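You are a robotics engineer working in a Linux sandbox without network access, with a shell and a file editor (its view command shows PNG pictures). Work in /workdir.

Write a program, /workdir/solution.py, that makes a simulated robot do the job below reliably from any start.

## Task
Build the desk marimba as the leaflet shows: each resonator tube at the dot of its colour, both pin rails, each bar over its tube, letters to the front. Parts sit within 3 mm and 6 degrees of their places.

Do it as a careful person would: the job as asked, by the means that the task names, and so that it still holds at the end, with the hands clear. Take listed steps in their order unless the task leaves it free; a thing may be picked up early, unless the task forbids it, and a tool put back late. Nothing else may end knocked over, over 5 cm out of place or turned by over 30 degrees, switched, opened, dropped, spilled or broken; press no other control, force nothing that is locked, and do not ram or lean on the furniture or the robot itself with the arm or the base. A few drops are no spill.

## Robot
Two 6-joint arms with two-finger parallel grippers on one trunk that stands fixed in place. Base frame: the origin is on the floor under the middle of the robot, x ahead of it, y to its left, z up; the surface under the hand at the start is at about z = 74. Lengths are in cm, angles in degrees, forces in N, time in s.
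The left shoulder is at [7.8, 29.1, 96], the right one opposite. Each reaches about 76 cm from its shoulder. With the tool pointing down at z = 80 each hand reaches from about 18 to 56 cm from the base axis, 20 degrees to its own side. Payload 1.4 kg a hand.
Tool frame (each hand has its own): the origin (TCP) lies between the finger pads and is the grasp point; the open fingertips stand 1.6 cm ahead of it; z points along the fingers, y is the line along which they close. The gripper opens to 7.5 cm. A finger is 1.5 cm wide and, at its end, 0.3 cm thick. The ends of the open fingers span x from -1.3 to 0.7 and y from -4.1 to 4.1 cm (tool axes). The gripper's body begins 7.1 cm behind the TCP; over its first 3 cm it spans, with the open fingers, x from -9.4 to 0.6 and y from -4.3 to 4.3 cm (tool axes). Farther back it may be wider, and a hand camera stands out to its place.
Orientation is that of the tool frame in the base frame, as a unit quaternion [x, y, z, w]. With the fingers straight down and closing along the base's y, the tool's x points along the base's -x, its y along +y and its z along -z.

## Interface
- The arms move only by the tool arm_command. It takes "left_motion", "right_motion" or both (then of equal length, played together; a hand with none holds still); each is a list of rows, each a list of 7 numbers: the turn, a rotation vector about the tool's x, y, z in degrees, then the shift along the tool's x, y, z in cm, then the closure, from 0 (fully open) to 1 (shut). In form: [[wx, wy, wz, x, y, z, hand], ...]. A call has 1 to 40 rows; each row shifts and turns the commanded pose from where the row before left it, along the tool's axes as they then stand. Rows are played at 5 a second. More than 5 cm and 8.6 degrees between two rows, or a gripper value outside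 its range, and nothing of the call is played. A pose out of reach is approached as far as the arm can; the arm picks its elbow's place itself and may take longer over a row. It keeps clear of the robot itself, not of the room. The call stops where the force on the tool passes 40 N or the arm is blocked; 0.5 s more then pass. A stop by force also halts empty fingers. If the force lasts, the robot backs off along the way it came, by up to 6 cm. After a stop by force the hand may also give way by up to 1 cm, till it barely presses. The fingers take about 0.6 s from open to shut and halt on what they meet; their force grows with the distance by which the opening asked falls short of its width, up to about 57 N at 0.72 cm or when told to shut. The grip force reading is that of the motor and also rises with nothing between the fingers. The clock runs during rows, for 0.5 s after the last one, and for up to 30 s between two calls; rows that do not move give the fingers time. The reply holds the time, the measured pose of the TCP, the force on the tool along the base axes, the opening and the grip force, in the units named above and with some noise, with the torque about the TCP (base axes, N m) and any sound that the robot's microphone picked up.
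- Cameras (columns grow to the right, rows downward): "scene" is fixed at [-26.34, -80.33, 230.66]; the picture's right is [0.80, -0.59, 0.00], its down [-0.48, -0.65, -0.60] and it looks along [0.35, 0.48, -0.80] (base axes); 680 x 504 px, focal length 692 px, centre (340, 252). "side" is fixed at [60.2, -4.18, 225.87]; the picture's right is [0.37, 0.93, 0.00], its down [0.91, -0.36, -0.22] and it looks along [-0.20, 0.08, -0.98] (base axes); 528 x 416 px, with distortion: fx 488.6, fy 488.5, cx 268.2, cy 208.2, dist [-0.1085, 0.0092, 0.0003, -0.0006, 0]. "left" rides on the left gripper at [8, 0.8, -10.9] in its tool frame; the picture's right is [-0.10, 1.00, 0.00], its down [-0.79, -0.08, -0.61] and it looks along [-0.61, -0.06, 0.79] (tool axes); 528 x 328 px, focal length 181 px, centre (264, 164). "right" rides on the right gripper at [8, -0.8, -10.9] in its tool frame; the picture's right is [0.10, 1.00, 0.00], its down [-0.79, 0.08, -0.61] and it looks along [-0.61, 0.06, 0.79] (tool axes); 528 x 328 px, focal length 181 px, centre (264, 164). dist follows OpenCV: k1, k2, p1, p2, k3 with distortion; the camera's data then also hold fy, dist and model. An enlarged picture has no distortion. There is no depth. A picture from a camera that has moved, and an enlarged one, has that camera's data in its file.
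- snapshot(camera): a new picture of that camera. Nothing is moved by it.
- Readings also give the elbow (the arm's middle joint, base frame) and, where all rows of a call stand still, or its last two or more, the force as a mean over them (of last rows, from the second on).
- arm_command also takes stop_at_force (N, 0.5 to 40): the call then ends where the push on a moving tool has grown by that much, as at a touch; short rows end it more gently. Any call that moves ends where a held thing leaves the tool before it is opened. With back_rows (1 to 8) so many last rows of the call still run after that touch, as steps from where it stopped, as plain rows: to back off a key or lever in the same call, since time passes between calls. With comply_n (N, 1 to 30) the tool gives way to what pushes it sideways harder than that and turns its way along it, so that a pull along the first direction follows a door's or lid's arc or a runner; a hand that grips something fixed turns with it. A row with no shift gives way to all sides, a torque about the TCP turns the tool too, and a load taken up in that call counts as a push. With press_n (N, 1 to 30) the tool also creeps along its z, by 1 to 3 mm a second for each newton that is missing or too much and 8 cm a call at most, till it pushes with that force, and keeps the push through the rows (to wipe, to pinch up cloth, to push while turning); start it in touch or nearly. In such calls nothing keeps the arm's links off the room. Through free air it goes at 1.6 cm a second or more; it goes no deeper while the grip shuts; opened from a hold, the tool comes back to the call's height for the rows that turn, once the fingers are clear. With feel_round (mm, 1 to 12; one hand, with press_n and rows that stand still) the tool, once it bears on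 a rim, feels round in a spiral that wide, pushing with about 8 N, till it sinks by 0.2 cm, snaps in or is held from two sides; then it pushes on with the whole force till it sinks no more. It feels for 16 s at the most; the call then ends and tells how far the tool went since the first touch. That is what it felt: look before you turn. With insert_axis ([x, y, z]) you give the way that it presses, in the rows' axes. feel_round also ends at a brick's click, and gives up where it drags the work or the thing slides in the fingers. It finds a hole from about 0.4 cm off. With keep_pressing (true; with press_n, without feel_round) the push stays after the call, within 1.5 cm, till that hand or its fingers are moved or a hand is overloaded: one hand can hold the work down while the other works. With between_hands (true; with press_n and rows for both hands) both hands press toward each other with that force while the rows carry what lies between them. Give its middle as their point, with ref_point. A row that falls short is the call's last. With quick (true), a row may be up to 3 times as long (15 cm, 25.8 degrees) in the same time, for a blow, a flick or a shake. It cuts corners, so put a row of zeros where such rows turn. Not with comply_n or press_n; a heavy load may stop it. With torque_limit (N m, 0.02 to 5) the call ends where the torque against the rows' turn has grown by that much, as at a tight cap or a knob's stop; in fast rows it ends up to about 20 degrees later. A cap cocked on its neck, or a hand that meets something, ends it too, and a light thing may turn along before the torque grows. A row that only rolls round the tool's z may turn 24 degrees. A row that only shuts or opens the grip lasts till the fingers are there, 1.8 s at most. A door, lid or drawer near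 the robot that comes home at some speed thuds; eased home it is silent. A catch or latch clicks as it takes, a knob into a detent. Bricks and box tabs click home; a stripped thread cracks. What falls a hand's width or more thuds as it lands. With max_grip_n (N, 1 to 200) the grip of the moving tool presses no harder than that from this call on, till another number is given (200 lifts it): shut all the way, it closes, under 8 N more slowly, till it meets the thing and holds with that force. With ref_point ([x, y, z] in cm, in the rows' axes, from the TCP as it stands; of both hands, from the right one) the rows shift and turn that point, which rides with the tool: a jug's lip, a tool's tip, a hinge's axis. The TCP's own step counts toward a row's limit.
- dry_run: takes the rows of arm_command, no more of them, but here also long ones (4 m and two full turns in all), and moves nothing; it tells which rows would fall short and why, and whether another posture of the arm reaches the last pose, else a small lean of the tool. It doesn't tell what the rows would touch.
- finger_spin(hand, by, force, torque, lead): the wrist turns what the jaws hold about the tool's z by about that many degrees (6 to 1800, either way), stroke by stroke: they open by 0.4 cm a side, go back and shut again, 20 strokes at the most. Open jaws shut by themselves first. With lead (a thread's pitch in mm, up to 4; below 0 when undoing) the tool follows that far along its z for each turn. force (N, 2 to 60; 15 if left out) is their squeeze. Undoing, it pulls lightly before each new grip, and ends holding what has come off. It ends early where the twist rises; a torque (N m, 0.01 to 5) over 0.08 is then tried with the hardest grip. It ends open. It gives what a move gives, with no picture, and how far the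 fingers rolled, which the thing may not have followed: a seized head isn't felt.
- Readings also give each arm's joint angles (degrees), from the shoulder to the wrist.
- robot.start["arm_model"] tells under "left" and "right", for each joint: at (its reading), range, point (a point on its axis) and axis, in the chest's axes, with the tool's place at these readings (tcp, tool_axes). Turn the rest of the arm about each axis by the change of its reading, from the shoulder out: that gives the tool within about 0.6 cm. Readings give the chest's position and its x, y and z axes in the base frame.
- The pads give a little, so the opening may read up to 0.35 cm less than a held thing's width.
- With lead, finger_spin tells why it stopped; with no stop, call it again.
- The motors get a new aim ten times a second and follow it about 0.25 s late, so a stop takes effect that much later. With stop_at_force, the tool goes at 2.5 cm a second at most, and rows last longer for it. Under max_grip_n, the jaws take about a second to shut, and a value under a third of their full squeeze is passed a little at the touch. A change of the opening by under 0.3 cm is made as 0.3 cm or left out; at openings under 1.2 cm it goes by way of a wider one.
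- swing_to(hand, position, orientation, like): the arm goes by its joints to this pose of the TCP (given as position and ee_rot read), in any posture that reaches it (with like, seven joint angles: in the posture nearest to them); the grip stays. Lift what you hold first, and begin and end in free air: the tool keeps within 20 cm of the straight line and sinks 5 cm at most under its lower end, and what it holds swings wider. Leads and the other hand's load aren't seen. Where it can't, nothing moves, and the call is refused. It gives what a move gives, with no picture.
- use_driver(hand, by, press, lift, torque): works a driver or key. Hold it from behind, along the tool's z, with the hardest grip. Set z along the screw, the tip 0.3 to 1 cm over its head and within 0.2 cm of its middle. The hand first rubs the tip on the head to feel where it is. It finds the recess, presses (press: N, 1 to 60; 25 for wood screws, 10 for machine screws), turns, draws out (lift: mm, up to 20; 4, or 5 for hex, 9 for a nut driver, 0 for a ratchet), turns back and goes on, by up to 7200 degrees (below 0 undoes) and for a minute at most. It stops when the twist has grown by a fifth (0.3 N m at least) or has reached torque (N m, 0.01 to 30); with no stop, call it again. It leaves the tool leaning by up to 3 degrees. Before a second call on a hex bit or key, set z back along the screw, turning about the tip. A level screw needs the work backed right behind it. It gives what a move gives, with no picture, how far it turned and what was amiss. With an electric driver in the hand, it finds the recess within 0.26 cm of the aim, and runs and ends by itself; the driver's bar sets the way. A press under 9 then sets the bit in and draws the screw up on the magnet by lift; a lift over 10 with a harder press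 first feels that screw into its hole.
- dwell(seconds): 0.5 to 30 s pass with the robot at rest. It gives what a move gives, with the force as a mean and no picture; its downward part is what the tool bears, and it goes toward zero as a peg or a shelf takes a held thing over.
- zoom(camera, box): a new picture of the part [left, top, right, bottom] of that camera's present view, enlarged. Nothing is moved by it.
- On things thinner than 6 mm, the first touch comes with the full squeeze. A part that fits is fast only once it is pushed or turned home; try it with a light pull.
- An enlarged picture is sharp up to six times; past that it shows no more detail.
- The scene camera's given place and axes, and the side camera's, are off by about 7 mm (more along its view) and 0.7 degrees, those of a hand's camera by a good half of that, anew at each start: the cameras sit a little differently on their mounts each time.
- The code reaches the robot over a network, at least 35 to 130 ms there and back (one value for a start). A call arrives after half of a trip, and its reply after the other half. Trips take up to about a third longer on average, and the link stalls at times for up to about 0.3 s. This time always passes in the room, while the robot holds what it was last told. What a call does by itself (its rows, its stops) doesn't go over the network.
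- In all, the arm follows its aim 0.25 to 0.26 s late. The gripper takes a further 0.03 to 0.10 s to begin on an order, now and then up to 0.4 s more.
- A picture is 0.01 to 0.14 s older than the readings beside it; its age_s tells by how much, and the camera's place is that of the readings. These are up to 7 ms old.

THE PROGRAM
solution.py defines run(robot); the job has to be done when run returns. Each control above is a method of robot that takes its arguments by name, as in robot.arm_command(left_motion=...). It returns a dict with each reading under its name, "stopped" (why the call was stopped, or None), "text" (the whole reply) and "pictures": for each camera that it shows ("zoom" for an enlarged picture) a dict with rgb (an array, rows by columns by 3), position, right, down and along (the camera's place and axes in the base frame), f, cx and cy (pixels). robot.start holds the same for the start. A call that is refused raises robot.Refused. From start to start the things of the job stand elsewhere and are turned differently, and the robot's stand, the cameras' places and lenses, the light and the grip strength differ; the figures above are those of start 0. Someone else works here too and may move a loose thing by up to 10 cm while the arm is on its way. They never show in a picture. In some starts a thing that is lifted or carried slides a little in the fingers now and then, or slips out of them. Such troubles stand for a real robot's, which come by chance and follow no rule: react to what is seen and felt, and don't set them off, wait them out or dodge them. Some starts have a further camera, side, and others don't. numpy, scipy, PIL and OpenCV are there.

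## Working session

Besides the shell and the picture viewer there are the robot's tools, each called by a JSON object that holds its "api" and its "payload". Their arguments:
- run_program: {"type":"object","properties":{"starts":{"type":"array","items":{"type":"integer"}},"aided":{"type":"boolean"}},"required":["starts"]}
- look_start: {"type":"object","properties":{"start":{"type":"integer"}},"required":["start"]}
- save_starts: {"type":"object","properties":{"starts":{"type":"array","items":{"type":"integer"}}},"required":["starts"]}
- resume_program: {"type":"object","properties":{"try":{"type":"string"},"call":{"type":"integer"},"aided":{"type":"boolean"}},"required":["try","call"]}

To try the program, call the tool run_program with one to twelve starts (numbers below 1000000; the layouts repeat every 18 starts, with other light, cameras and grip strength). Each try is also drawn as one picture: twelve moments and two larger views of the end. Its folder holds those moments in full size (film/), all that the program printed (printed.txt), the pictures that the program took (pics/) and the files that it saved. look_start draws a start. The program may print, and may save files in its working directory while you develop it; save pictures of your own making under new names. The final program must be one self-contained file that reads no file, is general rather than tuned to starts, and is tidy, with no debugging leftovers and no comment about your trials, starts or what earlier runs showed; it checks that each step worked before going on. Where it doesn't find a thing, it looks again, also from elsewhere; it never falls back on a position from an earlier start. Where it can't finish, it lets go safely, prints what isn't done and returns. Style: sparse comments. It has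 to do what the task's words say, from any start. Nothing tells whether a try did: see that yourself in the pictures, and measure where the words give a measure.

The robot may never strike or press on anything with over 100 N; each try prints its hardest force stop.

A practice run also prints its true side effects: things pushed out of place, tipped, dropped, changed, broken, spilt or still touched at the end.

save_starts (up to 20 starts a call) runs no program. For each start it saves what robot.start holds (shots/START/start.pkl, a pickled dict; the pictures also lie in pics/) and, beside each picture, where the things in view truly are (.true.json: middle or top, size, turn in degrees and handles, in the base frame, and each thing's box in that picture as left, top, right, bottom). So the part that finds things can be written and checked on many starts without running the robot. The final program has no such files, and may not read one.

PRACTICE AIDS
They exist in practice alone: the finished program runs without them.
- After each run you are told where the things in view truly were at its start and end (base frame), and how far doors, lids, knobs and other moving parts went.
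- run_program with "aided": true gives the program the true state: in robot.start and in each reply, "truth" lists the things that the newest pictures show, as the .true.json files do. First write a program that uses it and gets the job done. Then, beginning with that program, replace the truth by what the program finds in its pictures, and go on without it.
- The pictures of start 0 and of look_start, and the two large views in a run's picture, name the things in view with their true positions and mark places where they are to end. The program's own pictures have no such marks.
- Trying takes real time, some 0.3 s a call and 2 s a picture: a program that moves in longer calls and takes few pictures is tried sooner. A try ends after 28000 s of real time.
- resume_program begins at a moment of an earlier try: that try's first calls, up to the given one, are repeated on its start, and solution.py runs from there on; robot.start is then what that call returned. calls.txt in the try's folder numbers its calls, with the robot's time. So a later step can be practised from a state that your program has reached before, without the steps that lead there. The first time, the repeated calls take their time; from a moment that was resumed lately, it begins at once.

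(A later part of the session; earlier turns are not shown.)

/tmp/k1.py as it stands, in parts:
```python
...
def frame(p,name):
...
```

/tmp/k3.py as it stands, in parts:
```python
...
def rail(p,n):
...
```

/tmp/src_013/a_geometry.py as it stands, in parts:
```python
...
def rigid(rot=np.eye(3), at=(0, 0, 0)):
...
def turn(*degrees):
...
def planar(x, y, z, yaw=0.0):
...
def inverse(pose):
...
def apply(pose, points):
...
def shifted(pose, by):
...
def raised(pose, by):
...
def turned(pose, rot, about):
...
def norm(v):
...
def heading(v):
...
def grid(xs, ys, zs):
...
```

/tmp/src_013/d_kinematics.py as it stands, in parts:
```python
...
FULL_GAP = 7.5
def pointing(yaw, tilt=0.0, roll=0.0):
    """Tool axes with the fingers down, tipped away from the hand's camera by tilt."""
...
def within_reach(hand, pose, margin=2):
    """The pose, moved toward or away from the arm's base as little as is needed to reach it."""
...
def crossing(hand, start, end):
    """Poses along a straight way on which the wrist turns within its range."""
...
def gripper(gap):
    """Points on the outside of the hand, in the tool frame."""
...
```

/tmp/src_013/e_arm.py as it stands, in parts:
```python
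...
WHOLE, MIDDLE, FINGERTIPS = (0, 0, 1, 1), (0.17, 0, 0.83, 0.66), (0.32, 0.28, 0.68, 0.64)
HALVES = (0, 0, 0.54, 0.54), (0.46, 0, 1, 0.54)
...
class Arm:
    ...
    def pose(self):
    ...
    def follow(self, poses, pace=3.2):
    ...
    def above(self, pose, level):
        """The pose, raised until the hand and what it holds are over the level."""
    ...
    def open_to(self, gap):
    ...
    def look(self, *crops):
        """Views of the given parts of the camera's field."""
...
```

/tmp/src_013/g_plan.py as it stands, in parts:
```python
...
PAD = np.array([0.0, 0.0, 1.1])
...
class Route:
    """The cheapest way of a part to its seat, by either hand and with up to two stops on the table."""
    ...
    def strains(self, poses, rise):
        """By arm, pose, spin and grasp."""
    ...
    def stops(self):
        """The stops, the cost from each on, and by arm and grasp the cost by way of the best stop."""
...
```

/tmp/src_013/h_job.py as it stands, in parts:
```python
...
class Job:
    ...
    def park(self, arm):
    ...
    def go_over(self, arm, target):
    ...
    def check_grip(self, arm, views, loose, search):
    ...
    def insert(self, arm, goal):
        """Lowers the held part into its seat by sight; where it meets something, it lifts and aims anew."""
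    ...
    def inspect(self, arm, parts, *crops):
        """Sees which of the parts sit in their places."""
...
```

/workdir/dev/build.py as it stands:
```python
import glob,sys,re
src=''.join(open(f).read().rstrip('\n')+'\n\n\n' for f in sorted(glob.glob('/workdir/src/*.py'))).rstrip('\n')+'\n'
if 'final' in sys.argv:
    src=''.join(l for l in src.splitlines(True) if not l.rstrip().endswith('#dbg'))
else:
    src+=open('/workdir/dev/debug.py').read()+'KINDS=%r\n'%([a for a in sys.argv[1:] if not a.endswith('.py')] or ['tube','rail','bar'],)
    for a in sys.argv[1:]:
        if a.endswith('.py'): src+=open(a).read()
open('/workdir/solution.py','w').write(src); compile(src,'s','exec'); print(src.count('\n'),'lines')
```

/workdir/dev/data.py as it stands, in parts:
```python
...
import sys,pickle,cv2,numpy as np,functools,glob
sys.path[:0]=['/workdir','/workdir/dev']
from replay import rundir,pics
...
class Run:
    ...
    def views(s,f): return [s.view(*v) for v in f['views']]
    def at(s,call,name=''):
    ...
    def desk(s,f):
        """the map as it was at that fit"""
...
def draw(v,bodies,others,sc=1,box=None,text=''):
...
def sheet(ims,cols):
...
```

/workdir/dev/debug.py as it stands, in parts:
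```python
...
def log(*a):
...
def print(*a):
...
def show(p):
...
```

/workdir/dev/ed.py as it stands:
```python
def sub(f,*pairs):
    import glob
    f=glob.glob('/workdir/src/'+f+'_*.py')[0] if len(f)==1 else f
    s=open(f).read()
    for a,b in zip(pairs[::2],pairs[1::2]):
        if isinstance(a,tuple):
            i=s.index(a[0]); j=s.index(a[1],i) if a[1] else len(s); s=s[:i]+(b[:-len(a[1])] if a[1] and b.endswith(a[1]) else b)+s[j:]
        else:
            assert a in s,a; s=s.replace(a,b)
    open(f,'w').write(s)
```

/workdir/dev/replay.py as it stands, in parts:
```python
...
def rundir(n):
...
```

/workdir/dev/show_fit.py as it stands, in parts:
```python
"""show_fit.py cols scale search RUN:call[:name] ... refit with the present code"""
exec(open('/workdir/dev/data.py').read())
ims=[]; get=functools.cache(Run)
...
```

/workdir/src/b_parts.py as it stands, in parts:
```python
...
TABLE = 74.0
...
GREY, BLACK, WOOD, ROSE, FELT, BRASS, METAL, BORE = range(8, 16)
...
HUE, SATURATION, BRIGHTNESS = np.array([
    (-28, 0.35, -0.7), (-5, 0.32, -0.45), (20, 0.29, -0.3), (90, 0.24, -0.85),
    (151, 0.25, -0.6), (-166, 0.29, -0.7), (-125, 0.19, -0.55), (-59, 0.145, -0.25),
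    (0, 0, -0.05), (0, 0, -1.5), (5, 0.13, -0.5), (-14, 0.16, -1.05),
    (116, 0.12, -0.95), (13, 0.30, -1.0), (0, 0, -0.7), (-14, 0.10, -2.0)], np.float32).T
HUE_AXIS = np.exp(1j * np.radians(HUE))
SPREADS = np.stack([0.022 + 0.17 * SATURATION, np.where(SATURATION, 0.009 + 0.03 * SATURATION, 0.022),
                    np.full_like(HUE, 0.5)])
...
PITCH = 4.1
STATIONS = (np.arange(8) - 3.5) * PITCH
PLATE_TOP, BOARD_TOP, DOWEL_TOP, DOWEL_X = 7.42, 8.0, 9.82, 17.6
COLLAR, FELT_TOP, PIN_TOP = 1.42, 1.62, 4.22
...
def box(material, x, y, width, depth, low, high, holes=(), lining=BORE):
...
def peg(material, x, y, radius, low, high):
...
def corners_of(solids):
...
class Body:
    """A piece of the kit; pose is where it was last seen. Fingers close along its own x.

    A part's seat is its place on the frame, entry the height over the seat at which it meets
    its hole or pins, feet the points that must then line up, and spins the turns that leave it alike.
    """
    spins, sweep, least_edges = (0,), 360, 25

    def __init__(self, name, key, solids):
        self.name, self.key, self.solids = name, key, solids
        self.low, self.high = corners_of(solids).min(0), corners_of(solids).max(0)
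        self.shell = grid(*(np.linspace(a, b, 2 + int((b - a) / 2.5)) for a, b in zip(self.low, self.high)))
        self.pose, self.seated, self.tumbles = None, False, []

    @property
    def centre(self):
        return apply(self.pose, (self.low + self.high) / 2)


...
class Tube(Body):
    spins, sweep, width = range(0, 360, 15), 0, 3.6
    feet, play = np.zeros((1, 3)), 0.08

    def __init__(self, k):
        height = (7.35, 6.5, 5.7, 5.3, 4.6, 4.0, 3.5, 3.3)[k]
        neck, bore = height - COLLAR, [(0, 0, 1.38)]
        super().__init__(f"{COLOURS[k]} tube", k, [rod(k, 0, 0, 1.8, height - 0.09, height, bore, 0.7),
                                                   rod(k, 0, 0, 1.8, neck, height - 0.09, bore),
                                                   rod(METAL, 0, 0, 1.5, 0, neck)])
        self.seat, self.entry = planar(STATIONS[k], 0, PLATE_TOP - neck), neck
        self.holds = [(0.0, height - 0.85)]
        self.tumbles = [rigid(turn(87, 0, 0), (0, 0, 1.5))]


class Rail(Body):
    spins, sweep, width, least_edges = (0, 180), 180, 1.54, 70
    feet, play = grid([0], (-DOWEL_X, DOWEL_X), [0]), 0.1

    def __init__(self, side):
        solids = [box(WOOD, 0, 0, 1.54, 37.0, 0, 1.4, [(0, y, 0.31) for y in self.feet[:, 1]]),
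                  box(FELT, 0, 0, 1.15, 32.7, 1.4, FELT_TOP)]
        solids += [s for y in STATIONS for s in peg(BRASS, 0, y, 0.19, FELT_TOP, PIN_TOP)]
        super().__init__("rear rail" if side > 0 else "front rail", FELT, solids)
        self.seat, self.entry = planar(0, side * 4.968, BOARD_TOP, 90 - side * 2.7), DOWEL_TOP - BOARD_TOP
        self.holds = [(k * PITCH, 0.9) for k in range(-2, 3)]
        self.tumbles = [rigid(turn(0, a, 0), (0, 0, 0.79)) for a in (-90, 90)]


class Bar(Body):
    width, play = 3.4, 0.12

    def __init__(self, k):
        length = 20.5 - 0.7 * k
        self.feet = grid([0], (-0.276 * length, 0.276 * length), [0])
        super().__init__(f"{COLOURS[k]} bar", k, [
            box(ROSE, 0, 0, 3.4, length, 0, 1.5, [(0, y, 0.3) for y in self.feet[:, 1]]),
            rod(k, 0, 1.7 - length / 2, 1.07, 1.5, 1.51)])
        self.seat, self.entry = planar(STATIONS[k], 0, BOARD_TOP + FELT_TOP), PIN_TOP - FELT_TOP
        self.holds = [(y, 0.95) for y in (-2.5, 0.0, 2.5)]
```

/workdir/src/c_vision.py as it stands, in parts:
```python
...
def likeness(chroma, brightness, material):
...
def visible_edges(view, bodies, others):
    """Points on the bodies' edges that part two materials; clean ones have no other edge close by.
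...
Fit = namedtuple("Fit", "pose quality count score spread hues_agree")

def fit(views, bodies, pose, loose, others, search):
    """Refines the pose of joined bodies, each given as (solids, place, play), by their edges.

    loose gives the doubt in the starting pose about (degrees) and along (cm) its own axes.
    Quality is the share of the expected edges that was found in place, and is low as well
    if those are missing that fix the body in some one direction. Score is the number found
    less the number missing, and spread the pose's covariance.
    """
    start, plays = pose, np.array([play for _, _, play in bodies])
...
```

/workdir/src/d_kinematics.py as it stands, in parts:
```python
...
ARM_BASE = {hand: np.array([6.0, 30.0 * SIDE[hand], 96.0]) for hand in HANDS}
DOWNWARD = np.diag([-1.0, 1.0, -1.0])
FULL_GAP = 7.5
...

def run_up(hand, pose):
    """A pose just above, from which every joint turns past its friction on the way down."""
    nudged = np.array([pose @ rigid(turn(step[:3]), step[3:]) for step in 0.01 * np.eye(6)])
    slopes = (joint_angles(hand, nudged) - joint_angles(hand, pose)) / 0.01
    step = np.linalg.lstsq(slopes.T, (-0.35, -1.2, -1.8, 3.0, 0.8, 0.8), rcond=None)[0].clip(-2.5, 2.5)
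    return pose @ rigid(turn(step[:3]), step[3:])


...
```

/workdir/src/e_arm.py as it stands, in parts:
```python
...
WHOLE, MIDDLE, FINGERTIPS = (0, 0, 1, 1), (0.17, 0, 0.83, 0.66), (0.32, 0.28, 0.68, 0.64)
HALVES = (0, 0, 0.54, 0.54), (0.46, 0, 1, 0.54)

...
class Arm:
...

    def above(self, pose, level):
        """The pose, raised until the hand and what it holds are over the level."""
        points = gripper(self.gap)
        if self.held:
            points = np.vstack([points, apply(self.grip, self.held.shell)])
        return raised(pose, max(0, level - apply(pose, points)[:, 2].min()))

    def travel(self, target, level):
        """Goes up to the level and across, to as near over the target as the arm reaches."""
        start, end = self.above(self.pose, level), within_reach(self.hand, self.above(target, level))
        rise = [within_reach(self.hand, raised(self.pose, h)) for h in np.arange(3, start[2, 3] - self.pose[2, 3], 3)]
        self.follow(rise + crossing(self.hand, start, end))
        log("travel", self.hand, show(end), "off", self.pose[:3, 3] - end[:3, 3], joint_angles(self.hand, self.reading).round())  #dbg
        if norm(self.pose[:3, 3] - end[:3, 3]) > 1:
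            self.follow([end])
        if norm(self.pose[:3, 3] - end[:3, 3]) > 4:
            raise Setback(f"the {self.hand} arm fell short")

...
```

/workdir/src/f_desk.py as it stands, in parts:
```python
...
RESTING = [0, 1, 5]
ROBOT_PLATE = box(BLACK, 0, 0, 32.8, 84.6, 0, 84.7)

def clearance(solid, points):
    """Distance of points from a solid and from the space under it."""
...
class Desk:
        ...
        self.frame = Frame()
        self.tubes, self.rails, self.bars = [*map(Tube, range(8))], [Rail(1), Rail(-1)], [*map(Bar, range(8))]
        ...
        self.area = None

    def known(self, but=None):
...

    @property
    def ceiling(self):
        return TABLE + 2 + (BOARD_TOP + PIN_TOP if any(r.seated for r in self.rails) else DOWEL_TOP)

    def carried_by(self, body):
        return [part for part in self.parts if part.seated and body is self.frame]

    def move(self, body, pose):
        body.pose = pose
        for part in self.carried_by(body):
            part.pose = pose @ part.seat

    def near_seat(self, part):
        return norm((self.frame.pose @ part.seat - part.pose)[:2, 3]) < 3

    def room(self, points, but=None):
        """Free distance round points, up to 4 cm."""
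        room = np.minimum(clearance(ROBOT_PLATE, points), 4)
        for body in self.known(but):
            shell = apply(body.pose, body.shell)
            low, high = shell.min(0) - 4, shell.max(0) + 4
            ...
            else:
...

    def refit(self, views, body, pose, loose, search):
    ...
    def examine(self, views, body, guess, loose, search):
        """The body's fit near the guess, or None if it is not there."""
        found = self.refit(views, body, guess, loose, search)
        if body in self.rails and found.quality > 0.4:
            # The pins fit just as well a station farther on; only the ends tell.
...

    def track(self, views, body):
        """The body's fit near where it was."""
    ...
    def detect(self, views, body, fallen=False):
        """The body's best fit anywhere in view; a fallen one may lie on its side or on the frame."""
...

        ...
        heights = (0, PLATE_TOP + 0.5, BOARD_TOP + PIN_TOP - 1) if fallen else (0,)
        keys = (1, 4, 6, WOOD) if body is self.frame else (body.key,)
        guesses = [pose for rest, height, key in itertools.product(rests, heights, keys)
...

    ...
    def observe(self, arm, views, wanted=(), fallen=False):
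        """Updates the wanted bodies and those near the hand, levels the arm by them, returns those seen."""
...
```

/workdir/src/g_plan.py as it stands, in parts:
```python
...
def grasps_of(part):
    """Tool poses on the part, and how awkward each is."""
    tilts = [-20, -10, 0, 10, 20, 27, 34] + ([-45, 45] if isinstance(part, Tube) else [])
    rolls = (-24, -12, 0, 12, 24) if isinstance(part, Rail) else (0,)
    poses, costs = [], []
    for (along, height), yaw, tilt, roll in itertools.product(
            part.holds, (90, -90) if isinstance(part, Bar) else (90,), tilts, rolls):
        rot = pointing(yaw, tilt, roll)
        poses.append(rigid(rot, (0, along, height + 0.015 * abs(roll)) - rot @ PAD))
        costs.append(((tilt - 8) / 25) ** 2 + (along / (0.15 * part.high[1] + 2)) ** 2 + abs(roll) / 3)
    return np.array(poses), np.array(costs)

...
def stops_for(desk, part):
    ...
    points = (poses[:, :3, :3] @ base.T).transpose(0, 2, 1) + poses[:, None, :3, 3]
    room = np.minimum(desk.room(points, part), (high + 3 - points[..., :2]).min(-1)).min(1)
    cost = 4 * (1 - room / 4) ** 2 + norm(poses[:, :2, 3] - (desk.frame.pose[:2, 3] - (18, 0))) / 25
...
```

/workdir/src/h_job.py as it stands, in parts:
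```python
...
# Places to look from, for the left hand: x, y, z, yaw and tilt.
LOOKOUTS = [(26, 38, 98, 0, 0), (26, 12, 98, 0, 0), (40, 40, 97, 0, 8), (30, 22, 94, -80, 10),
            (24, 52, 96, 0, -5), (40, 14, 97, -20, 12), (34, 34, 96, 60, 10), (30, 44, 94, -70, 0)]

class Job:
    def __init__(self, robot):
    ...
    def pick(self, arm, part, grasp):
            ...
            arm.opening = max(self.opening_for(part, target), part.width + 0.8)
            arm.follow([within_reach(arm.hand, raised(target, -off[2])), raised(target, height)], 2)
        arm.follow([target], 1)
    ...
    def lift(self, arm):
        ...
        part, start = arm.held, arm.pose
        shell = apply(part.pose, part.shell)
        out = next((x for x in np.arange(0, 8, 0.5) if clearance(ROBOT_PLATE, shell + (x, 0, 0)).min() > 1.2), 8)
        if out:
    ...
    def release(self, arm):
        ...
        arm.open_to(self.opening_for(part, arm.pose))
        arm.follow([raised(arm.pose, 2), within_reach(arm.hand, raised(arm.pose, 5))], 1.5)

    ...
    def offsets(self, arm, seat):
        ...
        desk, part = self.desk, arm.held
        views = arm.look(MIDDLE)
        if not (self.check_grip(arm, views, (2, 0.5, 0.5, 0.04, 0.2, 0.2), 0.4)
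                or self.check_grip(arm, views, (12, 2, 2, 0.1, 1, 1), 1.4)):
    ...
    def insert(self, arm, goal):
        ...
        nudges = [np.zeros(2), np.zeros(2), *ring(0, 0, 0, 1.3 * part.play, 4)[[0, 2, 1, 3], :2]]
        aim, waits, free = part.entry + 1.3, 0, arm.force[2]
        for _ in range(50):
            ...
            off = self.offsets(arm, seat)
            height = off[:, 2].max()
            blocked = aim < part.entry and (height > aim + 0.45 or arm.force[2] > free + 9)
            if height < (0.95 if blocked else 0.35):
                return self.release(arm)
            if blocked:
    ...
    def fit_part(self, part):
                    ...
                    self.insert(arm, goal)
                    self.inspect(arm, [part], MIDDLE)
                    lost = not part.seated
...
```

```bash
cd /workdir && export OMP_NUM_THREADS=1 OPENBLAS_NUM_THREADS=1; python3 - <<'E'
import sys; sys.path.insert(0,'/workdir/dev')
from ed import sub
sub('b',('class Rail(Body):','class Bar(Body):'),'''class Rail(Body):
    """Held by two neighbouring pins, so that the camera sees both of its ends."""
    spins, sweep, width, least_edges = (0, 180), 180, PITCH + 0.38, 70
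    feet, play = grid((-DOWEL_X, DOWEL_X), [0], [0]), 0.1
    tilts = (-30, *Body.tilts, 41)

    def __init__(self, side):
        solids = [box(WOOD, 0, 0, 37.0, 1.54, 0, 1.4, [(x, 0, 0.31) for x in self.feet[:, 0]]),
                  box(FELT, 0, 0, 32.7, 1.15, 1.4, FELT_TOP)]
        solids += [s for x in STATIONS for s in peg(BRASS, x, 0, 0.19, FELT_TOP, PIN_TOP)]
        super().__init__("rear rail" if side > 0 else "front rail", FELT, solids)
        self.seat, self.entry = planar(0, side * 4.968, BOARD_TOP, -side * 2.7), DOWEL_TOP - BOARD_TOP
        self.holds = grid(PITCH * np.arange(-2, 3), [0], [2.8])
        self.tumbles = [rigid(turn(90, 0, 0), (0, 0, 0.77))]


''','''    spins, sweep, least_edges = (0,), 360, 25
''','''    spins, sweep, least_edges = (0,), 360, 25
    yaws, tilts, rolls = (90,), (-20, -10, 0, 10, 20, 27, 34), (0,)
''','''    feet, play = np.zeros((1, 3)), 0.08
''','''    feet, play = np.zeros((1, 3)), 0.08
    tilts = (-45, *Body.tilts, 45)
''','self.holds = [(0.0, height - 0.85)]','self.holds = grid([0], [0], [height - 0.85])',
'''    width, play = 3.4, 0.12
''','''    width, play = 3.4, 0.12
    yaws, rolls = (90, -90), (-8, 0, 8)
''','self.holds = [(y, 0.95) for y in (-2.5, 0.0, 2.5)]','self.holds = grid([0], (-0.38 * length, -2.5, 0, 2.5, 0.38 * length), [0.95])',
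'''its hole or pins, feet the points that must then line up, and spins the turns that leave it alike.
''','''its hole or pins, feet the points that must then line up, spins the turns that leave it alike,
    and holds the points at which it may be grasped.
''')
sub('g',('    tilts = [-20','    return np.array(poses), np.array(costs)'),'''    poses, costs = [], []
    for hold, yaw, tilt, roll in itertools.product(part.holds, part.yaws, part.tilts, part.rolls):
        rot = pointing(yaw, tilt, roll)
        poses.append(rigid(rot, hold - rot @ PAD))
        costs.append(((tilt - 8) / 25) ** 2 + (norm(hold[:2]) / 3.3) ** 2 + abs(roll) / 2)
''','''np.minimum(desk.room(points, part), (high + 3 - points[..., :2]).min(-1)).min(1)''','''np.min([desk.room(points, part), (high + 3 - points[..., :2]).min(-1), points[..., 0] - BASE_PLATE[1, 0]], (0, 2))''')
sub('d','''DOWNWARD = np''','''BASE_PLATE = np.array([(-16.4, -42.3, 78.4), (16.4, 42.3, 84.7)])
DOWNWARD = np''','''def run_up(''','''def plate_room(points):
    return norm(points - np.clip(points, *BASE_PLATE))


def run_up(''')
sub('f','ROBOT_PLATE = box(BLACK, 0, 0, 32.8, 84.6, 0, 84.7)','ROBOT = [box(BLACK, 0, 0, *2 * BASE_PLATE[1, :2], *BASE_PLATE[:, 2])], np.eye(4)',
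'clearance(ROBOT_PLATE, points)','plate_room(points)',
'return TABLE + 2 + (BOARD_TOP + PIN_TOP if any(r.seated for r in self.rails) else DOWEL_TOP)','return TABLE + BOARD_TOP + PIN_TOP + (2 if any(rail.seated for rail in self.rails) else 1)',
'fit(views, bodies, pose, loose, others, search)','fit(views, bodies, pose, loose, [*others, ROBOT], search)',
('        if body in self.rails and found.quality > 0.4:','            twins ='),'''        doubtful = body in self.rails or body is self.frame and not (found.quality > 0.72 and found.hues_agree)
        # Pins and holes fit just as well a station farther on; only the ends and the colours tell.
        for step in (-PITCH, PITCH) if doubtful and found.quality > 0.3 else ():
            for _ in STATIONS:
                other = self.refit(views, body, found.pose @ planar(step, 0, 0), loose, 0.4)
                if other.score < found.score + 6 + 0.01 * found.count:
                    break
                found = other
        if body in self.rails:
''','keys = (1, 4, 6, WOOD) if','keys = (0, 3, 5, 7, WOOD) if')
sub('e','HALVES = (0, 0, 0.54, 0.54), (0.46, 0, 1, 0.54)','HALVES = (0, 0, 0.6, 0.6), (0.4, 0, 1, 0.6)',
('    def above(self','        log("travel"'),'''    @property
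    def outside(self):
        """Points on the hand and on what it holds, in the tool frame."""
        points = gripper(max(self.gap, self.opening))
        return np.vstack([points, apply(self.grip, self.held.shell)]) if self.held else points

    def over(self, pose, height, room=None):
        """A pose so much higher, within reach and, the higher the more, clear of the robot's base plate."""
        room = min(0.45 * height, 2.2) if room is None else room
        points = apply(raised(pose, height), self.outside)
        out = next((x for x in np.arange(0, 8, 0.25) if plate_room(points + (x, 0, 0)).min() >= room), 8)
        return within_reach(self.hand, shifted(pose, (out, 0, height)), min(2 * room - 2, 2))

    def travel(self, target, level):
        """Goes up until all is above the level, then across, to as near over the target as the arm gets."""
        up, down = (max(0, level - apply(pose, self.outside)[:, 2].min()) for pose in (self.pose, target))
        rise = [self.over(self.pose, height) for height in (*np.arange(3, up, 3), up)]
        end = self.over(target, down, 2.2)
        self.follow(rise[:-1] + crossing(self.hand, rise[-1], end))
''')
sub('h',('LOOKOUTS = ','class Job'),'''LOOKOUTS = [(26, 38, 98, 0, 0), (26, 12, 98, 0, 0), (41, 37, 97, 0, 8), (30, 22, 94, -80, 10),
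            (24, 36, 95, 0, -12), (40, 14, 97, -20, 12), (36, 30, 96, 50, 10), (48, 30, 94, -15, 15)]


''','''            arm.follow([within_reach(arm.hand, raised(target, -off[2])), raised(target, height)], 2)''',
'''            arm.follow([arm.over(target, h) for h in np.linspace(-off[2], height, 2 + int(-off[2] / 4))], 2.5)''',
('        shell = apply(part.pose, part.shell)\n        out =','                return\n'),'''        top = arm.over(start, 3)
        arm.follow([raised(top, -2.8), top] if top[0, 3] > start[0, 3] + 0.2 else [top], 1.5)
        for search in (0.6, 1.2):
            if self.check_grip(arm, arm.look(*close_ups(part)), (6, 3, 2, 0.15, 0.4, 0.4), search):
''','''        views = arm.look(MIDDLE)
        if not (self.check''','''        views = arm.look(*close_ups(part))
        if not (self.check''','self.inspect(arm, [part], MIDDLE)','self.inspect(arm, [part], *close_ups(part))',
'''class Job:''','''def close_ups(part):
    return HALVES if isinstance(part, Rail) else [MIDDLE]


class Job:''','within_reach(arm.hand, raised(arm.pose, 5))','arm.over(arm.pose, 5)',
'aim, waits, free = part.entry + 1.3, 0, arm.force[2]','aim, height, waits, free = part.entry + 1.3, np.inf, 0, arm.force[2]',
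('            height = off[:, 2].max()','                return self.release'),'''            last, height, push = height, off[:, 2].max(), arm.force[2] - free
            blocked = aim < part.entry and (push > 9 or height > aim + 0.45 and (push > 4 or height > last - 0.3))
            if height < (min(1.6, part.entry - 0.8) if blocked else 0.35):
''')
sub('/workdir/dev/data.py',"        s.meta=","""        if int(name.split('_')[0])<=13:
            Q=S.planar(0,0,0,-90); cv=lambda L:[(k,p@Q if k[2]==S.FELT else p) for k,p in L]
            for f in s.F:
                f['others']=cv(f['others']); f['bodies']=f['bodies'][:1]+cv(f['bodies'][1:])
                if 'rail' in f['name']: f['pose']=f['pose']@Q
        s.meta=""")
E
python3 dev/build.py; cat > dev/bench_detect.py <<'E'
"""recall of detect() against the map, on whole views"""
exec(open('/workdir/dev/data.py').read())
import time,re
from multiprocessing import Pool
def one(run):
    R=Run(run); out=[]; L=open(rundir(run)+'/log.txt').read().splitlines()
    calls=[int(l.split()[0]) for l in L if ' observe ' in l]
    end=next((int(l.split()[0]) for l in L if ' map ' in l),calls[-1])
    first=R.desk(R.at(end+(2 if end<calls[-1] else 0))[0])[0]
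    for c in [c for c in calls if c<=end][:8]+[c for c in calls if c>end][::9]:
        f=R.at(c)[0]; V=R.views(f)
        if abs(V[0].f-181)>25: continue
        D=first if c<=end else R.desk(f)[0]
        for b in [D.frame,*D.parts]:
            if b.seated or (c>end and b.name==f['name'] and f['q']<.6): continue
            true=b.pose; n=0
            if true is not None:
                if true[2,3]>76: continue
                e=S.visible_edges(V[0],[(b.solids,true)],[(o.solids,o.pose) for o in D.known(b)]+[S.ROBOT]); n=len(e.points)
                key=(e.inner<8).sum() if b not in D.rails else 99
                vis=n>1.6*b.least_edges and key>=6 and S.norm(b.centre-V[0].pose[:3,3])<50
            else: vis=None
            b.pose=None; r=D.detect(V,b); b.pose=true
            d=None if not r else 99 if true is None else S.norm((r.pose-true)[:2,3])
            out.append((run,c,b.name,vis,d,r and round(r.quality,2),r and S.show(r.pose)))
    return out
t=time.time(); O=sum(Pool(2).map(one,sys.argv[1:] or ['13_0','13_1','13_5','13_12','13_7','13_17'],1),[])
for k in ('frame','tube','rail','bar'):
    v=[o for o in O if k in o[2] and o[3]]; print(k,len(v),'hit',sum(o[4] is not None and o[4]<5 for o in v),'q',np.percentile([o[5] for o in v if o[5]],(0,5,50)))
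print('miss',*[f'{o[0]}:{o[1]}:{o[2]};' for o in O if o[3] and o[4] is None])
print('wrong',*[f'{o[0]}:{o[1]}:{o[2]} {o[4]:.0f} {o[5]} {o[6]};' for o in O if o[4] is not None and o[4]>=5],'%.0fs'%(time.time()-t))
E
python3 dev/bench_detect.py
```

```text
1477 lines
frame 39 hit 38 q [0.73 0.78 0.87]
tube 41 hit 38 q [0.84 0.88 0.95]
rail 71 hit 43 q [0.72 0.76 0.87]
bar 123 hit 117 q [0.69 0.84 0.96]
miss 13_0:41:green bar; 13_0:61:front rail; 13_0:300:purple bar; 13_0:468:pink bar; 13_0:662:rear rail; 13_0:753:rear rail; 13_0:784:rear rail; 13_5:41:teal bar; 13_5:61:rear rail; 13_5:61:front rail; 13_5:104:purple bar; 13_5:245:front rail; 13_5:245:purple bar; 13_5:404:front rail; 13_12:56:rear rail; 13_12:58:rear rail; 13_12:169:front rail; 13_12:502:frame; 13_7:41:green tube; 13_7:41:blue tube; 13_7:41:pink tube; 13_7:61:rear rail; 13_17:41:rear rail; 13_17:56:rear rail; 13_17:56:front rail; 13_17:61:rear rail;
wrong 13_0:28:rear rail 12 0.88 (27.7 9.9 73.7 y89 t1 r1); 13_0:28:orange bar 99 0.98 (38.2 40.1 73.5 y-91 t-1 r-1); 13_0:32:rear rail 12 0.92 (25.9 8.7 72.4 y94 t-1 r1); 13_0:36:rear rail 13 0.92 (29.0 9.5 74.5 y88 t0 r1); 13_0:36:orange bar 99 0.98 (39.7 40.0 74.1 y-92 t1 r0); 13_0:41:rear rail 13 0.93 (28.1 9.5 74.2 y95 t-1 r0); 13_0:56:front rail 12 0.77 (17.9 13.1 74.5 y90 t-1 r-1); 13_0:104:orange bar 99 0.78 (37.6 40.2 73.7 y-90 t-2 r-1); 13_0:300:rear rail 17 0.83 (30.6 1.8 73.9 y93 t0 r-4); 13_0:422:orange bar 99 1.0 (38.0 39.7 74.2 y-91 t0 r-0); 13_0:686:rear rail 8 0.82 (18.2 2.3 73.7 y95 t1 r-1); 13_0:718:rear rail 8 0.74 (16.9 14.2 74.5 y95 t1 r-1); 13_1:32:front rail 9 0.85 (32.7 2.4 73.8 y93 t-1 r-3); 13_1:36:front rail 7 0.89 (30.7 2.7 74.7 y95 t-1 r0); 13_1:36:purple bar 19 0.94 (47.5 47.4 73.8 y-87 t2 r2); 13_1:41:front rail 7 0.9 (31.0 5.1 75.1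 y93 t1 r-0); 13_1:46:front rail 11 0.9 (30.6 16.7 75.0 y94 t2 r-1); 13_1:54:red bar 76 0.93 (47.3 49.2 73.6 y-87 t0 r0); 13_1:363:rear rail 6 0.86 (24.2 5.1 74.4 y87 t-0 r-1); 13_1:392:rear rail 9 0.95 (23.5 1.2 74.1 y88 t0 r-2); 13_5:28:orange bar 99 0.93 (49.3 42.2 74.9 y-85 t-1 r4); 13_5:46:orange bar 99 0.99 (48.2 41.1 74.8 y-86 t-1 r1); 13_5:56:front rail 6 0.75 (32.9 6.7 75.2 y92 t1 r-0); 13_5:338:orange bar 99 0.95 (47.6 42.5 74.1 y-85 t-1 r-0); 13_5:404:rear rail 12 0.84 (31.7 18.2 73.6 y92 t-1 r-1); 13_5:942:orange bar 99 0.97 (47.8 41.0 74.0 y-86 t-1 r0); 13_5:987:orange bar 99 0.96 (47.7 41.7 73.9 y-86 t-1 r0); 13_12:51:front rail 23 0.65 (31.0 -17.0 75.5 y85 t-1 r-0); 13_7:41:front rail 99 0.87 (24.0 1.4 74.8 y92 t1 r0); 13_17:28:front rail 8 0.79 (29.0 -6.3 73.8 y92 t1 r-1); 13_17:28:blue bar 99 0.88 (57.5 41.5 73.7 y-64 t-0 r1); 13_17:46:blue bar 99 0.96 (57.3 41.3 74.6 y-64 t-0 r2); 372s
```

```bash
cd /workdir && export OMP_NUM_THREADS=1; cat > dev/why.py <<'E'
"""why.py RUN:call:name ... candidates and their fits"""
exec(open('/workdir/dev/data.py').read())
ims=[]; get=functools.cache(Run)
for a in sys.argv[1:]:
    run,c,name=a.split(':'); R=get(run); f=R.at(int(c))[-1]; V=R.views(f); D,b=R.desk(f)
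    if f['q']<.6: b.pose=None
    b=next(b for b in [D.frame,*D.parts] if b.name==name); b.pose=None; got=[]
    S.note_fit=lambda v,b,bo,o,r:got.append(r); r=D.detect(V,b)
    print(a,bool(r),*[f'{S.show(g.pose)[:22]} {g.quality:.2f}/{g.count}/{g.score:.0f};' for g in got[:5]])
    g=r or max(got,key=lambda g:g.quality,default=None); v=V[0]
    im=draw(v,[(b.solids,g.pose if g else S.planar(0,0,300))],[(o.solids,o.pose) for o in D.known(b)]+[S.ROBOT],sc=.8,text=a); ims.append(im)
sheet(ims,3)
E
python3 dev/why.py "13_7:36:front rail" "13_7:41:green tube" "13_7:41:blue tube" "13_0:41:green bar" "13_0:300:purple bar" "13_0:468:pink bar" "13_5:41:teal bar" "13_5:104:purple bar" "13_5:803:teal bar" "13_0:142:orange tube" "13_1:88:orange tube" "13_5:291:frame"
```

```text
13_7:36:front rail False (23.3 -0.7 73.9 y96 t0 0.85/217/66; (23.7 -4.7 74.0 y96 t- 0.13/274/-99; (22.9 3.3 73.7 y96 t-1 0.16/308/-49; (22.7 6.0 73.5 y96 t-1 0.12/325/-98; (22.8 3.4 75.0 y96 t0  0.34/689/42;
13_7:41:green tube False (21.7 -40.6 74.0 y-0 t 0.05/132/-84; (39.2 6.1 74.0 y-0 t-0 0.00/0/0;
13_7:41:blue tube False (20.8 -21.4 74.0 y0 t- 0.00/0/0; (38.4 -1.7 73.7 y0 t0  0.00/0/0;
13_0:41:green bar True (42.8 -37.1 73.9 y-92  0.92/168/97; (39.3 -35.4 74.1 y-114 0.14/135/-74;
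13_0:300:purple bar False (35.0 36.6 74.0 y-86 t 0.89/59/34; (32.7 41.3 74.1 y-33 t 0.41/44/-8;
13_0:468:pink bar False (36.5 -33.6 73.9 y158  0.12/64/-40; (42.8 -32.4 73.9 y-136 0.17/53/-31;
13_5:41:teal bar False
13_5:104:purple bar False (50.9 35.9 73.7 y-93 t 0.70/47/17; (55.4 58.8 74.1 y-107  0.59/19/4;
13_5:803:teal bar False (49.9 10.5 73.9 y27 t- 0.08/134/-70; (59.0 6.6 73.9 y-71 t- 0.14/116/-63;
13_0:142:orange tube False (26.2 -10.6 74.1 y-0 t 0.00/0/0;
13_1:88:orange tube True (22.4 -18.9 73.9 y-0 t 0.99/111/78; (24.9 -16.4 74.0 y0 t- 0.04/114/-71;
13_5:291:frame True (48.3 11.8 74.6 y-96 t 0.82/676/336; (56.9 44.4 73.6 y63 t0 0.17/253/-143; (48.3 11.8 74.6 y-96 t 0.83/670/338; (70.2 -3.3 73.9 y171 t 0.13/95/-62; (55.8 42.6 74.2 y68 t0 0.12/271/-172;
```

View /tmp/a.png

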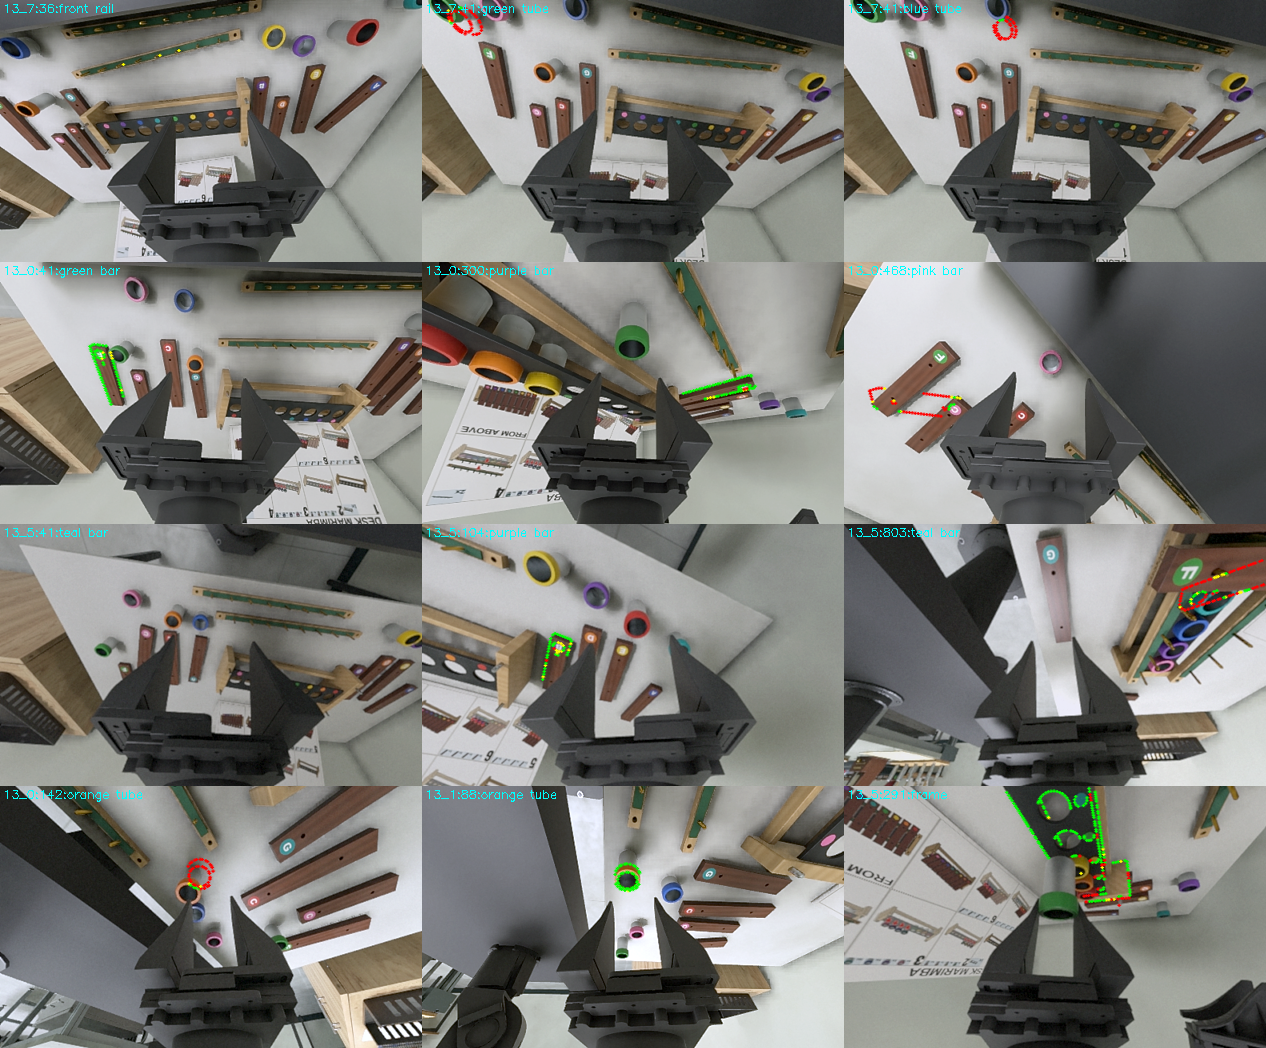

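```bash
cd /workdir && export OMP_NUM_THREADS=1; python3 - <<'E'
import sys; sys.path.insert(0,'/workdir/dev')
from ed import sub
sub('b',('SPREADS = np.stack','CONTRAST = ~np'),'''SPREADS = np.stack([0.022 + 0.15 * SATURATION, np.where(SATURATION, 0.009, 0.022), np.where(SATURATION, 0.65, 0.5)])
SPREADS[:, METAL], SPREADS[:, BORE] = (0.025, 0.025, 0.9), (0.08, 0.04, 0.6)
''')
sub('c',('def likeness(','    return np.square(np.square'),'''def likeness(chroma, brightness, material):
    turned_chroma, lighter = chroma / HUE_AXIS[material], brightness - BRIGHTNESS[material]
    full, spread = SATURATION[material], SPREADS[:, material]
    paler = turned_chroma.real - np.clip(turned_chroma.real, full * np.exp(-1.4 * np.maximum(lighter, 0)), full)
    grain = 0.003 * np.exp(-brightness)
    distance = ((paler / np.hypot(spread[0], grain)) ** 2 + (lighter / spread[2]) ** 2
                + (turned_chroma.imag / np.hypot(spread[1] + 0.03 * abs(chroma), grain)) ** 2)
''',
('def hues_agree(','    chroma = np.zeros'),'''def hue_votes(matches):
    """How many of the kit's colours show inside the edges as they should, less those that show otherwise."""
''','    return (hues == shown).sum() >= 0.6 * len(shown)','    return 2 * (hues == shown).sum() - len(shown)',
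'score spread hues_agree','score spread hues','Fit(pose, 0.0, 0, 0, None, False)','Fit(pose, 0.0, 0, 0, None, 0)','hues_agree(matches))','hue_votes(matches))',
'def candidates(view, solids, rest, key, sweep, allowed, most=3):','def candidates(view, solids, rest, key, allowed, most):',
'but anywhere and turned by up to sweep."""','but anywhere and turned any way."""',
'len(seeds) * max(sweep, 10) < 1.2e5','len(seeds) < 350','np.arange(0, max(sweep, 0.1), np','np.arange(0, 360, np',
'    poses = []\n    for flat','    poses, extent = [], np.abs(corners_of(solids)).max(0) + 0.8\n    for flat',
'if all(norm(pose[:3, 3] - p[:3, 3]) > 2.5 for p in poses):','if all((np.abs(apply(inverse(other), pose[:3, 3])) > extent).any() for other in poses):')
sub('f','and found.hues_agree)','and found.hues > 0)','and found.hues_agree else None','and found.hues >= 0 else None',
('                   for pose in candidates(views[0], body.solids','        for bar in ['),'''                   for pose in candidates(views[0], body.solids, raised(rest, TABLE + height), key, on_desk, 3)]
''','bar.key, 360, on_desk, 1)','bar.key, on_desk, 1)','found.hues_agree, *off','found.hues, *off',
'''found.score > 0.7 * body.least_edges
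''','''found.score > 0.7 * body.least_edges and (found.hues or body in self.rails)
''')
E
python3 dev/build.py; python3 dev/why.py "13_7:36:front rail" "13_7:41:front rail" "13_7:41:blue tube" "13_5:803:teal bar" "13_0:142:orange tube" "13_0:662:rear rail" | cut -c1-200; python3 dev/bench_frame.py| sed 's/np.float64//g'
```

```text
1477 lines
13_7:36:front rail True (23.2 -0.7 74.9 y96 t- 0.76/725/185; (23.6 -4.8 75.0 y96 t- 0.41/938/103; (22.8 3.3 74.9 y96 t-0 0.33/995/126; (17.7 2.7 74.8 y-90 t0 0.77/1436/319; (17.7 6.8 74.9 y-90 t1 0.30
13_7:41:front rail False (24.1 1.4 74.0 y92 t0  0.77/247/70; (24.2 -2.7 74.2 y92 t0 0.35/225/-40; (24.0 5.6 74.0 y92 t2  0.30/230/-26; (20.3 -48.1 74.0 y-78  0.00/0/0; (16.7 -10.2 74.1 y-101 0.21/700/
13_7:41:blue tube True (17.8 -22.5 73.6 y-147 0.92/61/47; (37.3 -2.5 73.8 y73 t0 0.00/0/0; (38.1 -4.9 74.0 y-133  0.00/0/0;
13_5:803:teal bar False (49.6 10.6 73.8 y26 t0 0.06/135/-74; (59.2 6.6 73.8 y-70 t- 0.14/111/-61; (55.5 10.6 73.7 y-24 t 0.10/119/-67;
13_0:142:orange tube True (23.2 -11.8 73.9 y174  0.95/34/29; (24.9 -8.5 74.1 y27 t0 0.05/49/-32; (26.7 -11.6 74.1 y-20  0.00/0/0;
13_0:662:rear rail True (57.7 6.7 74.8 y87 t0  0.10/193/-73; (18.0 25.7 74.1 y90 t0 0.67/496/149; (18.1 21.6 74.1 y90 t- 0.83/531/193; (18.1 17.5 74.1 y90 t- 0.83/530/194; (18.0 25.7 74.1 y90 t- 0.62/
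114 >.03 0.070 >.06 0.015 >.12 0.004 q [0.76 0.79 0.85 0.88] 65s
[('13_5', 369, (0.72)), ('13_0', 579, (0.12)), ('13_0', 263, (0.08)), ('13_0', 593, (0.08)), ('13_12', 414, (0.07)), ('13_12', 560, (0.06))] [(('13_1', 75), (0.76)), (('13_5', 857), (0.77)), (('13_5', 208), (0.78)), (('13_0', 117), (0.78))]
```

```bash
cd /workdir && export OMP_NUM_THREADS=1; python3 - <<'E'
import sys; sys.path.insert(0,'/workdir/dev')
from ed import sub
sub('f',('        for yaw in (0, 5, -5)','    def detect'),'''        fits = []
        for yaw, search in ((0, 1.4), (5, 1.4), (-5, 1.4), (0, 2.8)):
            guess = turned(body.pose, turn(0, 0, yaw), views[0].pose[:3, 3])
            fits += filter(None, [self.examine(views, body, guess, (4, 4, 5, 1.5, 1.5, 1), search)])
            if fits and fits[-1].quality > GOOD:
                break
        return max(fits, key=lambda found: found.quality, default=None)

''','found.quality > 0.72 and','found.quality > GOOD and','found.quality > 0.6 and found.count','found.quality > FAIR and found.count',
'RESTING = [0, 1, 5]\n','RESTING = [0, 1, 5]\nFAIR, GOOD = 0.62, 0.74\n')
sub('h',('        if found.quality < 0.5:','        if not found:'),'''        if found.quality < GOOD:
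            found = desk.track(views, desk.frame) or desk.detect(views, desk.frame)
''',('            self.go_over(arm, place)','            wanted = [body'),'''            try:
                self.go_over(arm, place)
            except Setback as setback:
                print(f"While looking round: {setback}")
                self.park(arm)
            if arm.opening < FULL_GAP:
                arm.open_to(FULL_GAP)
            seen = self.desk.observe(arm, arm.look(WHOLE, *HALVES), wanted, fallen)
''')
E
python3 dev/build.py; cat dev/plansim.py; python3 - <<'E'
exec(open('/workdir/dev/data.py').read())
import types
R=Run('13_12'); f=R.at(820,'purple bar')[0]; D,b=R.desk(f); print(S.show(b.pose),[(p.name,S.show(p.pose)) for p in D.known() if not p.seated])
D0=R.desk(R.at(62)[0])[0]; D.area=cv2.convexHull(np.vstack([S.apply(o.pose,o.shell) for o in D0.known()])[:,:2].astype(np.float32))[:,0]
arms=[types.SimpleNamespace(hand=h) for h in S.HANDS]; r=S.Route(D,arms,b); here=r.strains([b.pose],3)[:,0]+r.awkward
print(r.to_seat.min(1),here.min((1,2)),len(r.stops[0]),r.stops[1].min(),r.stops[2].min(1),(here+r.stops[2][:,None]).min((1,2)))
print(np.unique([round(S.heading(p[:3,0])) for p in r.stops[0]],return_counts=True))
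E
```

```text
1482 lines
exec(open('/workdir/dev/cal.py').read())
import time
L=pickle.load(open('/workdir/dev/layouts.pkl','rb'))
class A:
    def __init__(s,h): s.hand=h
def layout(s):
    d=Desk()
    for b in [d.frame,*d.parts]: b.pose=L[s][b.name]
    if s in (0,2,7,9,16): d.rails[1].pose=planar({0:18.5,2:20,7:17.5,9:23,16:19}[s],d.rails[0].pose[1,3],TABLE,0)
    if s==14: d.bars[7].pose=planar(45,-45,TABLE,-90)
    d.area=cv2.convexHull(np.vstack([apply(b.pose,b.shell) for b in d.known()])[:,:2].astype(np.float32))[:,0]
    return d
def e(h,t):
    y,r,tl=Rotation.from_matrix(t[:3,:3]@DOWNWARD).as_euler('ZXY',degrees=True); return 't%.0f%s m%.0f'%(-tl,' r%.0f'%r if abs(r)>1 else '',reach_margin(h,t))
if __name__=='__main__':
  for s in map(int,sys.argv[2:]):
    d=layout(s); arms=[A(h) for h in HANDS]; t0=time.time(); out=[]; moves=0
    rails=sorted(d.rails,key=lambda r:-(d.frame.pose@r.seat)[0,3]); rails[0].pose,rails[1].pose=sorted((r.pose for r in rails),key=lambda p:-p[0,3])
    for p in d.tubes+rails+d.bars:
        txt=''; worst=0
        for i in range(5):
            r=Route(d,arms,p)
            try: arm,p.pose,g=r.first_grasp([])
            except Setback: txt+=' NOWAY'; worst=99; break
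            arm.grip=inverse(g); c1=strain(d,arm,p,p.pose@g,3); goal,final=r.destination(arm,True); moves+=1
            if goal is None: txt+=' NOGOAL'; worst=99; break
            c2=strain(d,arm,p,raised(goal,.4)@g,p.entry+2 if final else 3); worst=max(worst,c1,c2)
            txt+=' %s[%s c%.0f>m%.0f c%.0f]'%(arm.hand[0],e(arm.hand,p.pose@g),c1,reach_margin(arm.hand,raised(goal,p.entry)@g),c2); p.pose=goal
            if final: break
        else: worst=99
        p.seated=True; d.move(d.frame,d.frame.pose)
        if worst>float(sys.argv[1]) or i>1: out.append(p.name[:3]+p.name.split()[1][0].upper()+txt)
    print(s,'moves',moves,'%.0fs'%(time.time()-t0),' | '.join(out))
(48.7 -6.5 82.4 y-87 t-6 r-7) [('frame', '(48.5 -0.5 74.0 y-90 t-0 r0)'), ('purple bar', '(48.7 -6.5 82.4 y-87 t-6 r-7)')]
[10.39  3.67] [11.54  3.9 ] 160 8.797673555206355 [8.89 8.8 ] [21.41 12.86]
(array([-150, -120,  -90,  -60,  -30,    0,   30,   60,   90,  120,  150,  180]), array([19,  6,  4,  8, 18, 24, 20,  6,  4,  8, 19, 24]))
```

```bash
cd /workdir && dev/lg 13_12 656 695 200 'observe|plan|sits|!!|put|dest' | cut -c1-130; dev/lg 13_12 812 826 130 'observe|plan|purple'; python3 - <<'E'
exec(open('/workdir/dev/data.py').read())
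R=Run('13_12')
for c in (693,820): print(c,[(S.show(f['pose']),round(f['q'],2)) for f in R.at(c,'purple bar') if f['q']>.5])
E
python3 dev/ov.py 13_12 2 1.2 "693:purple bar:1" "820:purple bar:1"
```

```text
656 !! purple bar: the purple bar slipped out
663 observe left level [.15 .18 .03] | frame .63/1553 [.01 .01 .]
667 observe left level [.21 .37 .15] | frame .80/437 [.04 .09 .01]
671 observe left level [-.13 .12 .14] | frame .83/300 [.01 .04 .01]
675 observe left level [.15 .3 .08] | frame .72/796 [.04 .02 .]
679 observe left level [.46 .5 .5] | frame .64/417 [.47 .29 .13]
683 observe left level [. . .]
687 observe left level [. . .]
693 observe right level [.72 .05 -.07] | purple bar .68/98 [2.68 4.87 8.87] | frame .78/2072 [-.82 -.08 .09] | teal bar .94/247 [-
693 !! purple bar: no way to take the purple bar to its place
693 plan pink bar right (46.2 -38.1 76.0 y-0 t10 r0) total .0 here .0 seat .0
695 observe right level [.66 .03 .07] | pink bar 1.00/112 [-.91 .1 .] | teal bar .91/102 [-2.02 -.67 -.38] | frame .82/449 [-.21 -
815 ===== purple bar
820 observe right level [-.19 -.06 .15] | purple bar .69/58 [5.97 7.4 8.26] | frame .77/1716 [-.02 .01 .]
820 !! purple bar: no way to take the purple bar to its place
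820 ===== purple bar FAILED
826 !! Not in place: purple bar
693 [('(52.5 -2.8 74.1 y-90 t1 r1)', np.float64(0.7)), ('(48.4 -6.5 82.9 y-88 t-4 r-5)', np.float64(0.68)), ('(48.4 -7.1 84.0 y-91 t1 r2)', np.float64(0.86))]
820 [('(48.7 -6.5 82.4 y-87 t-6 r-7)', np.float64(0.69))]
```

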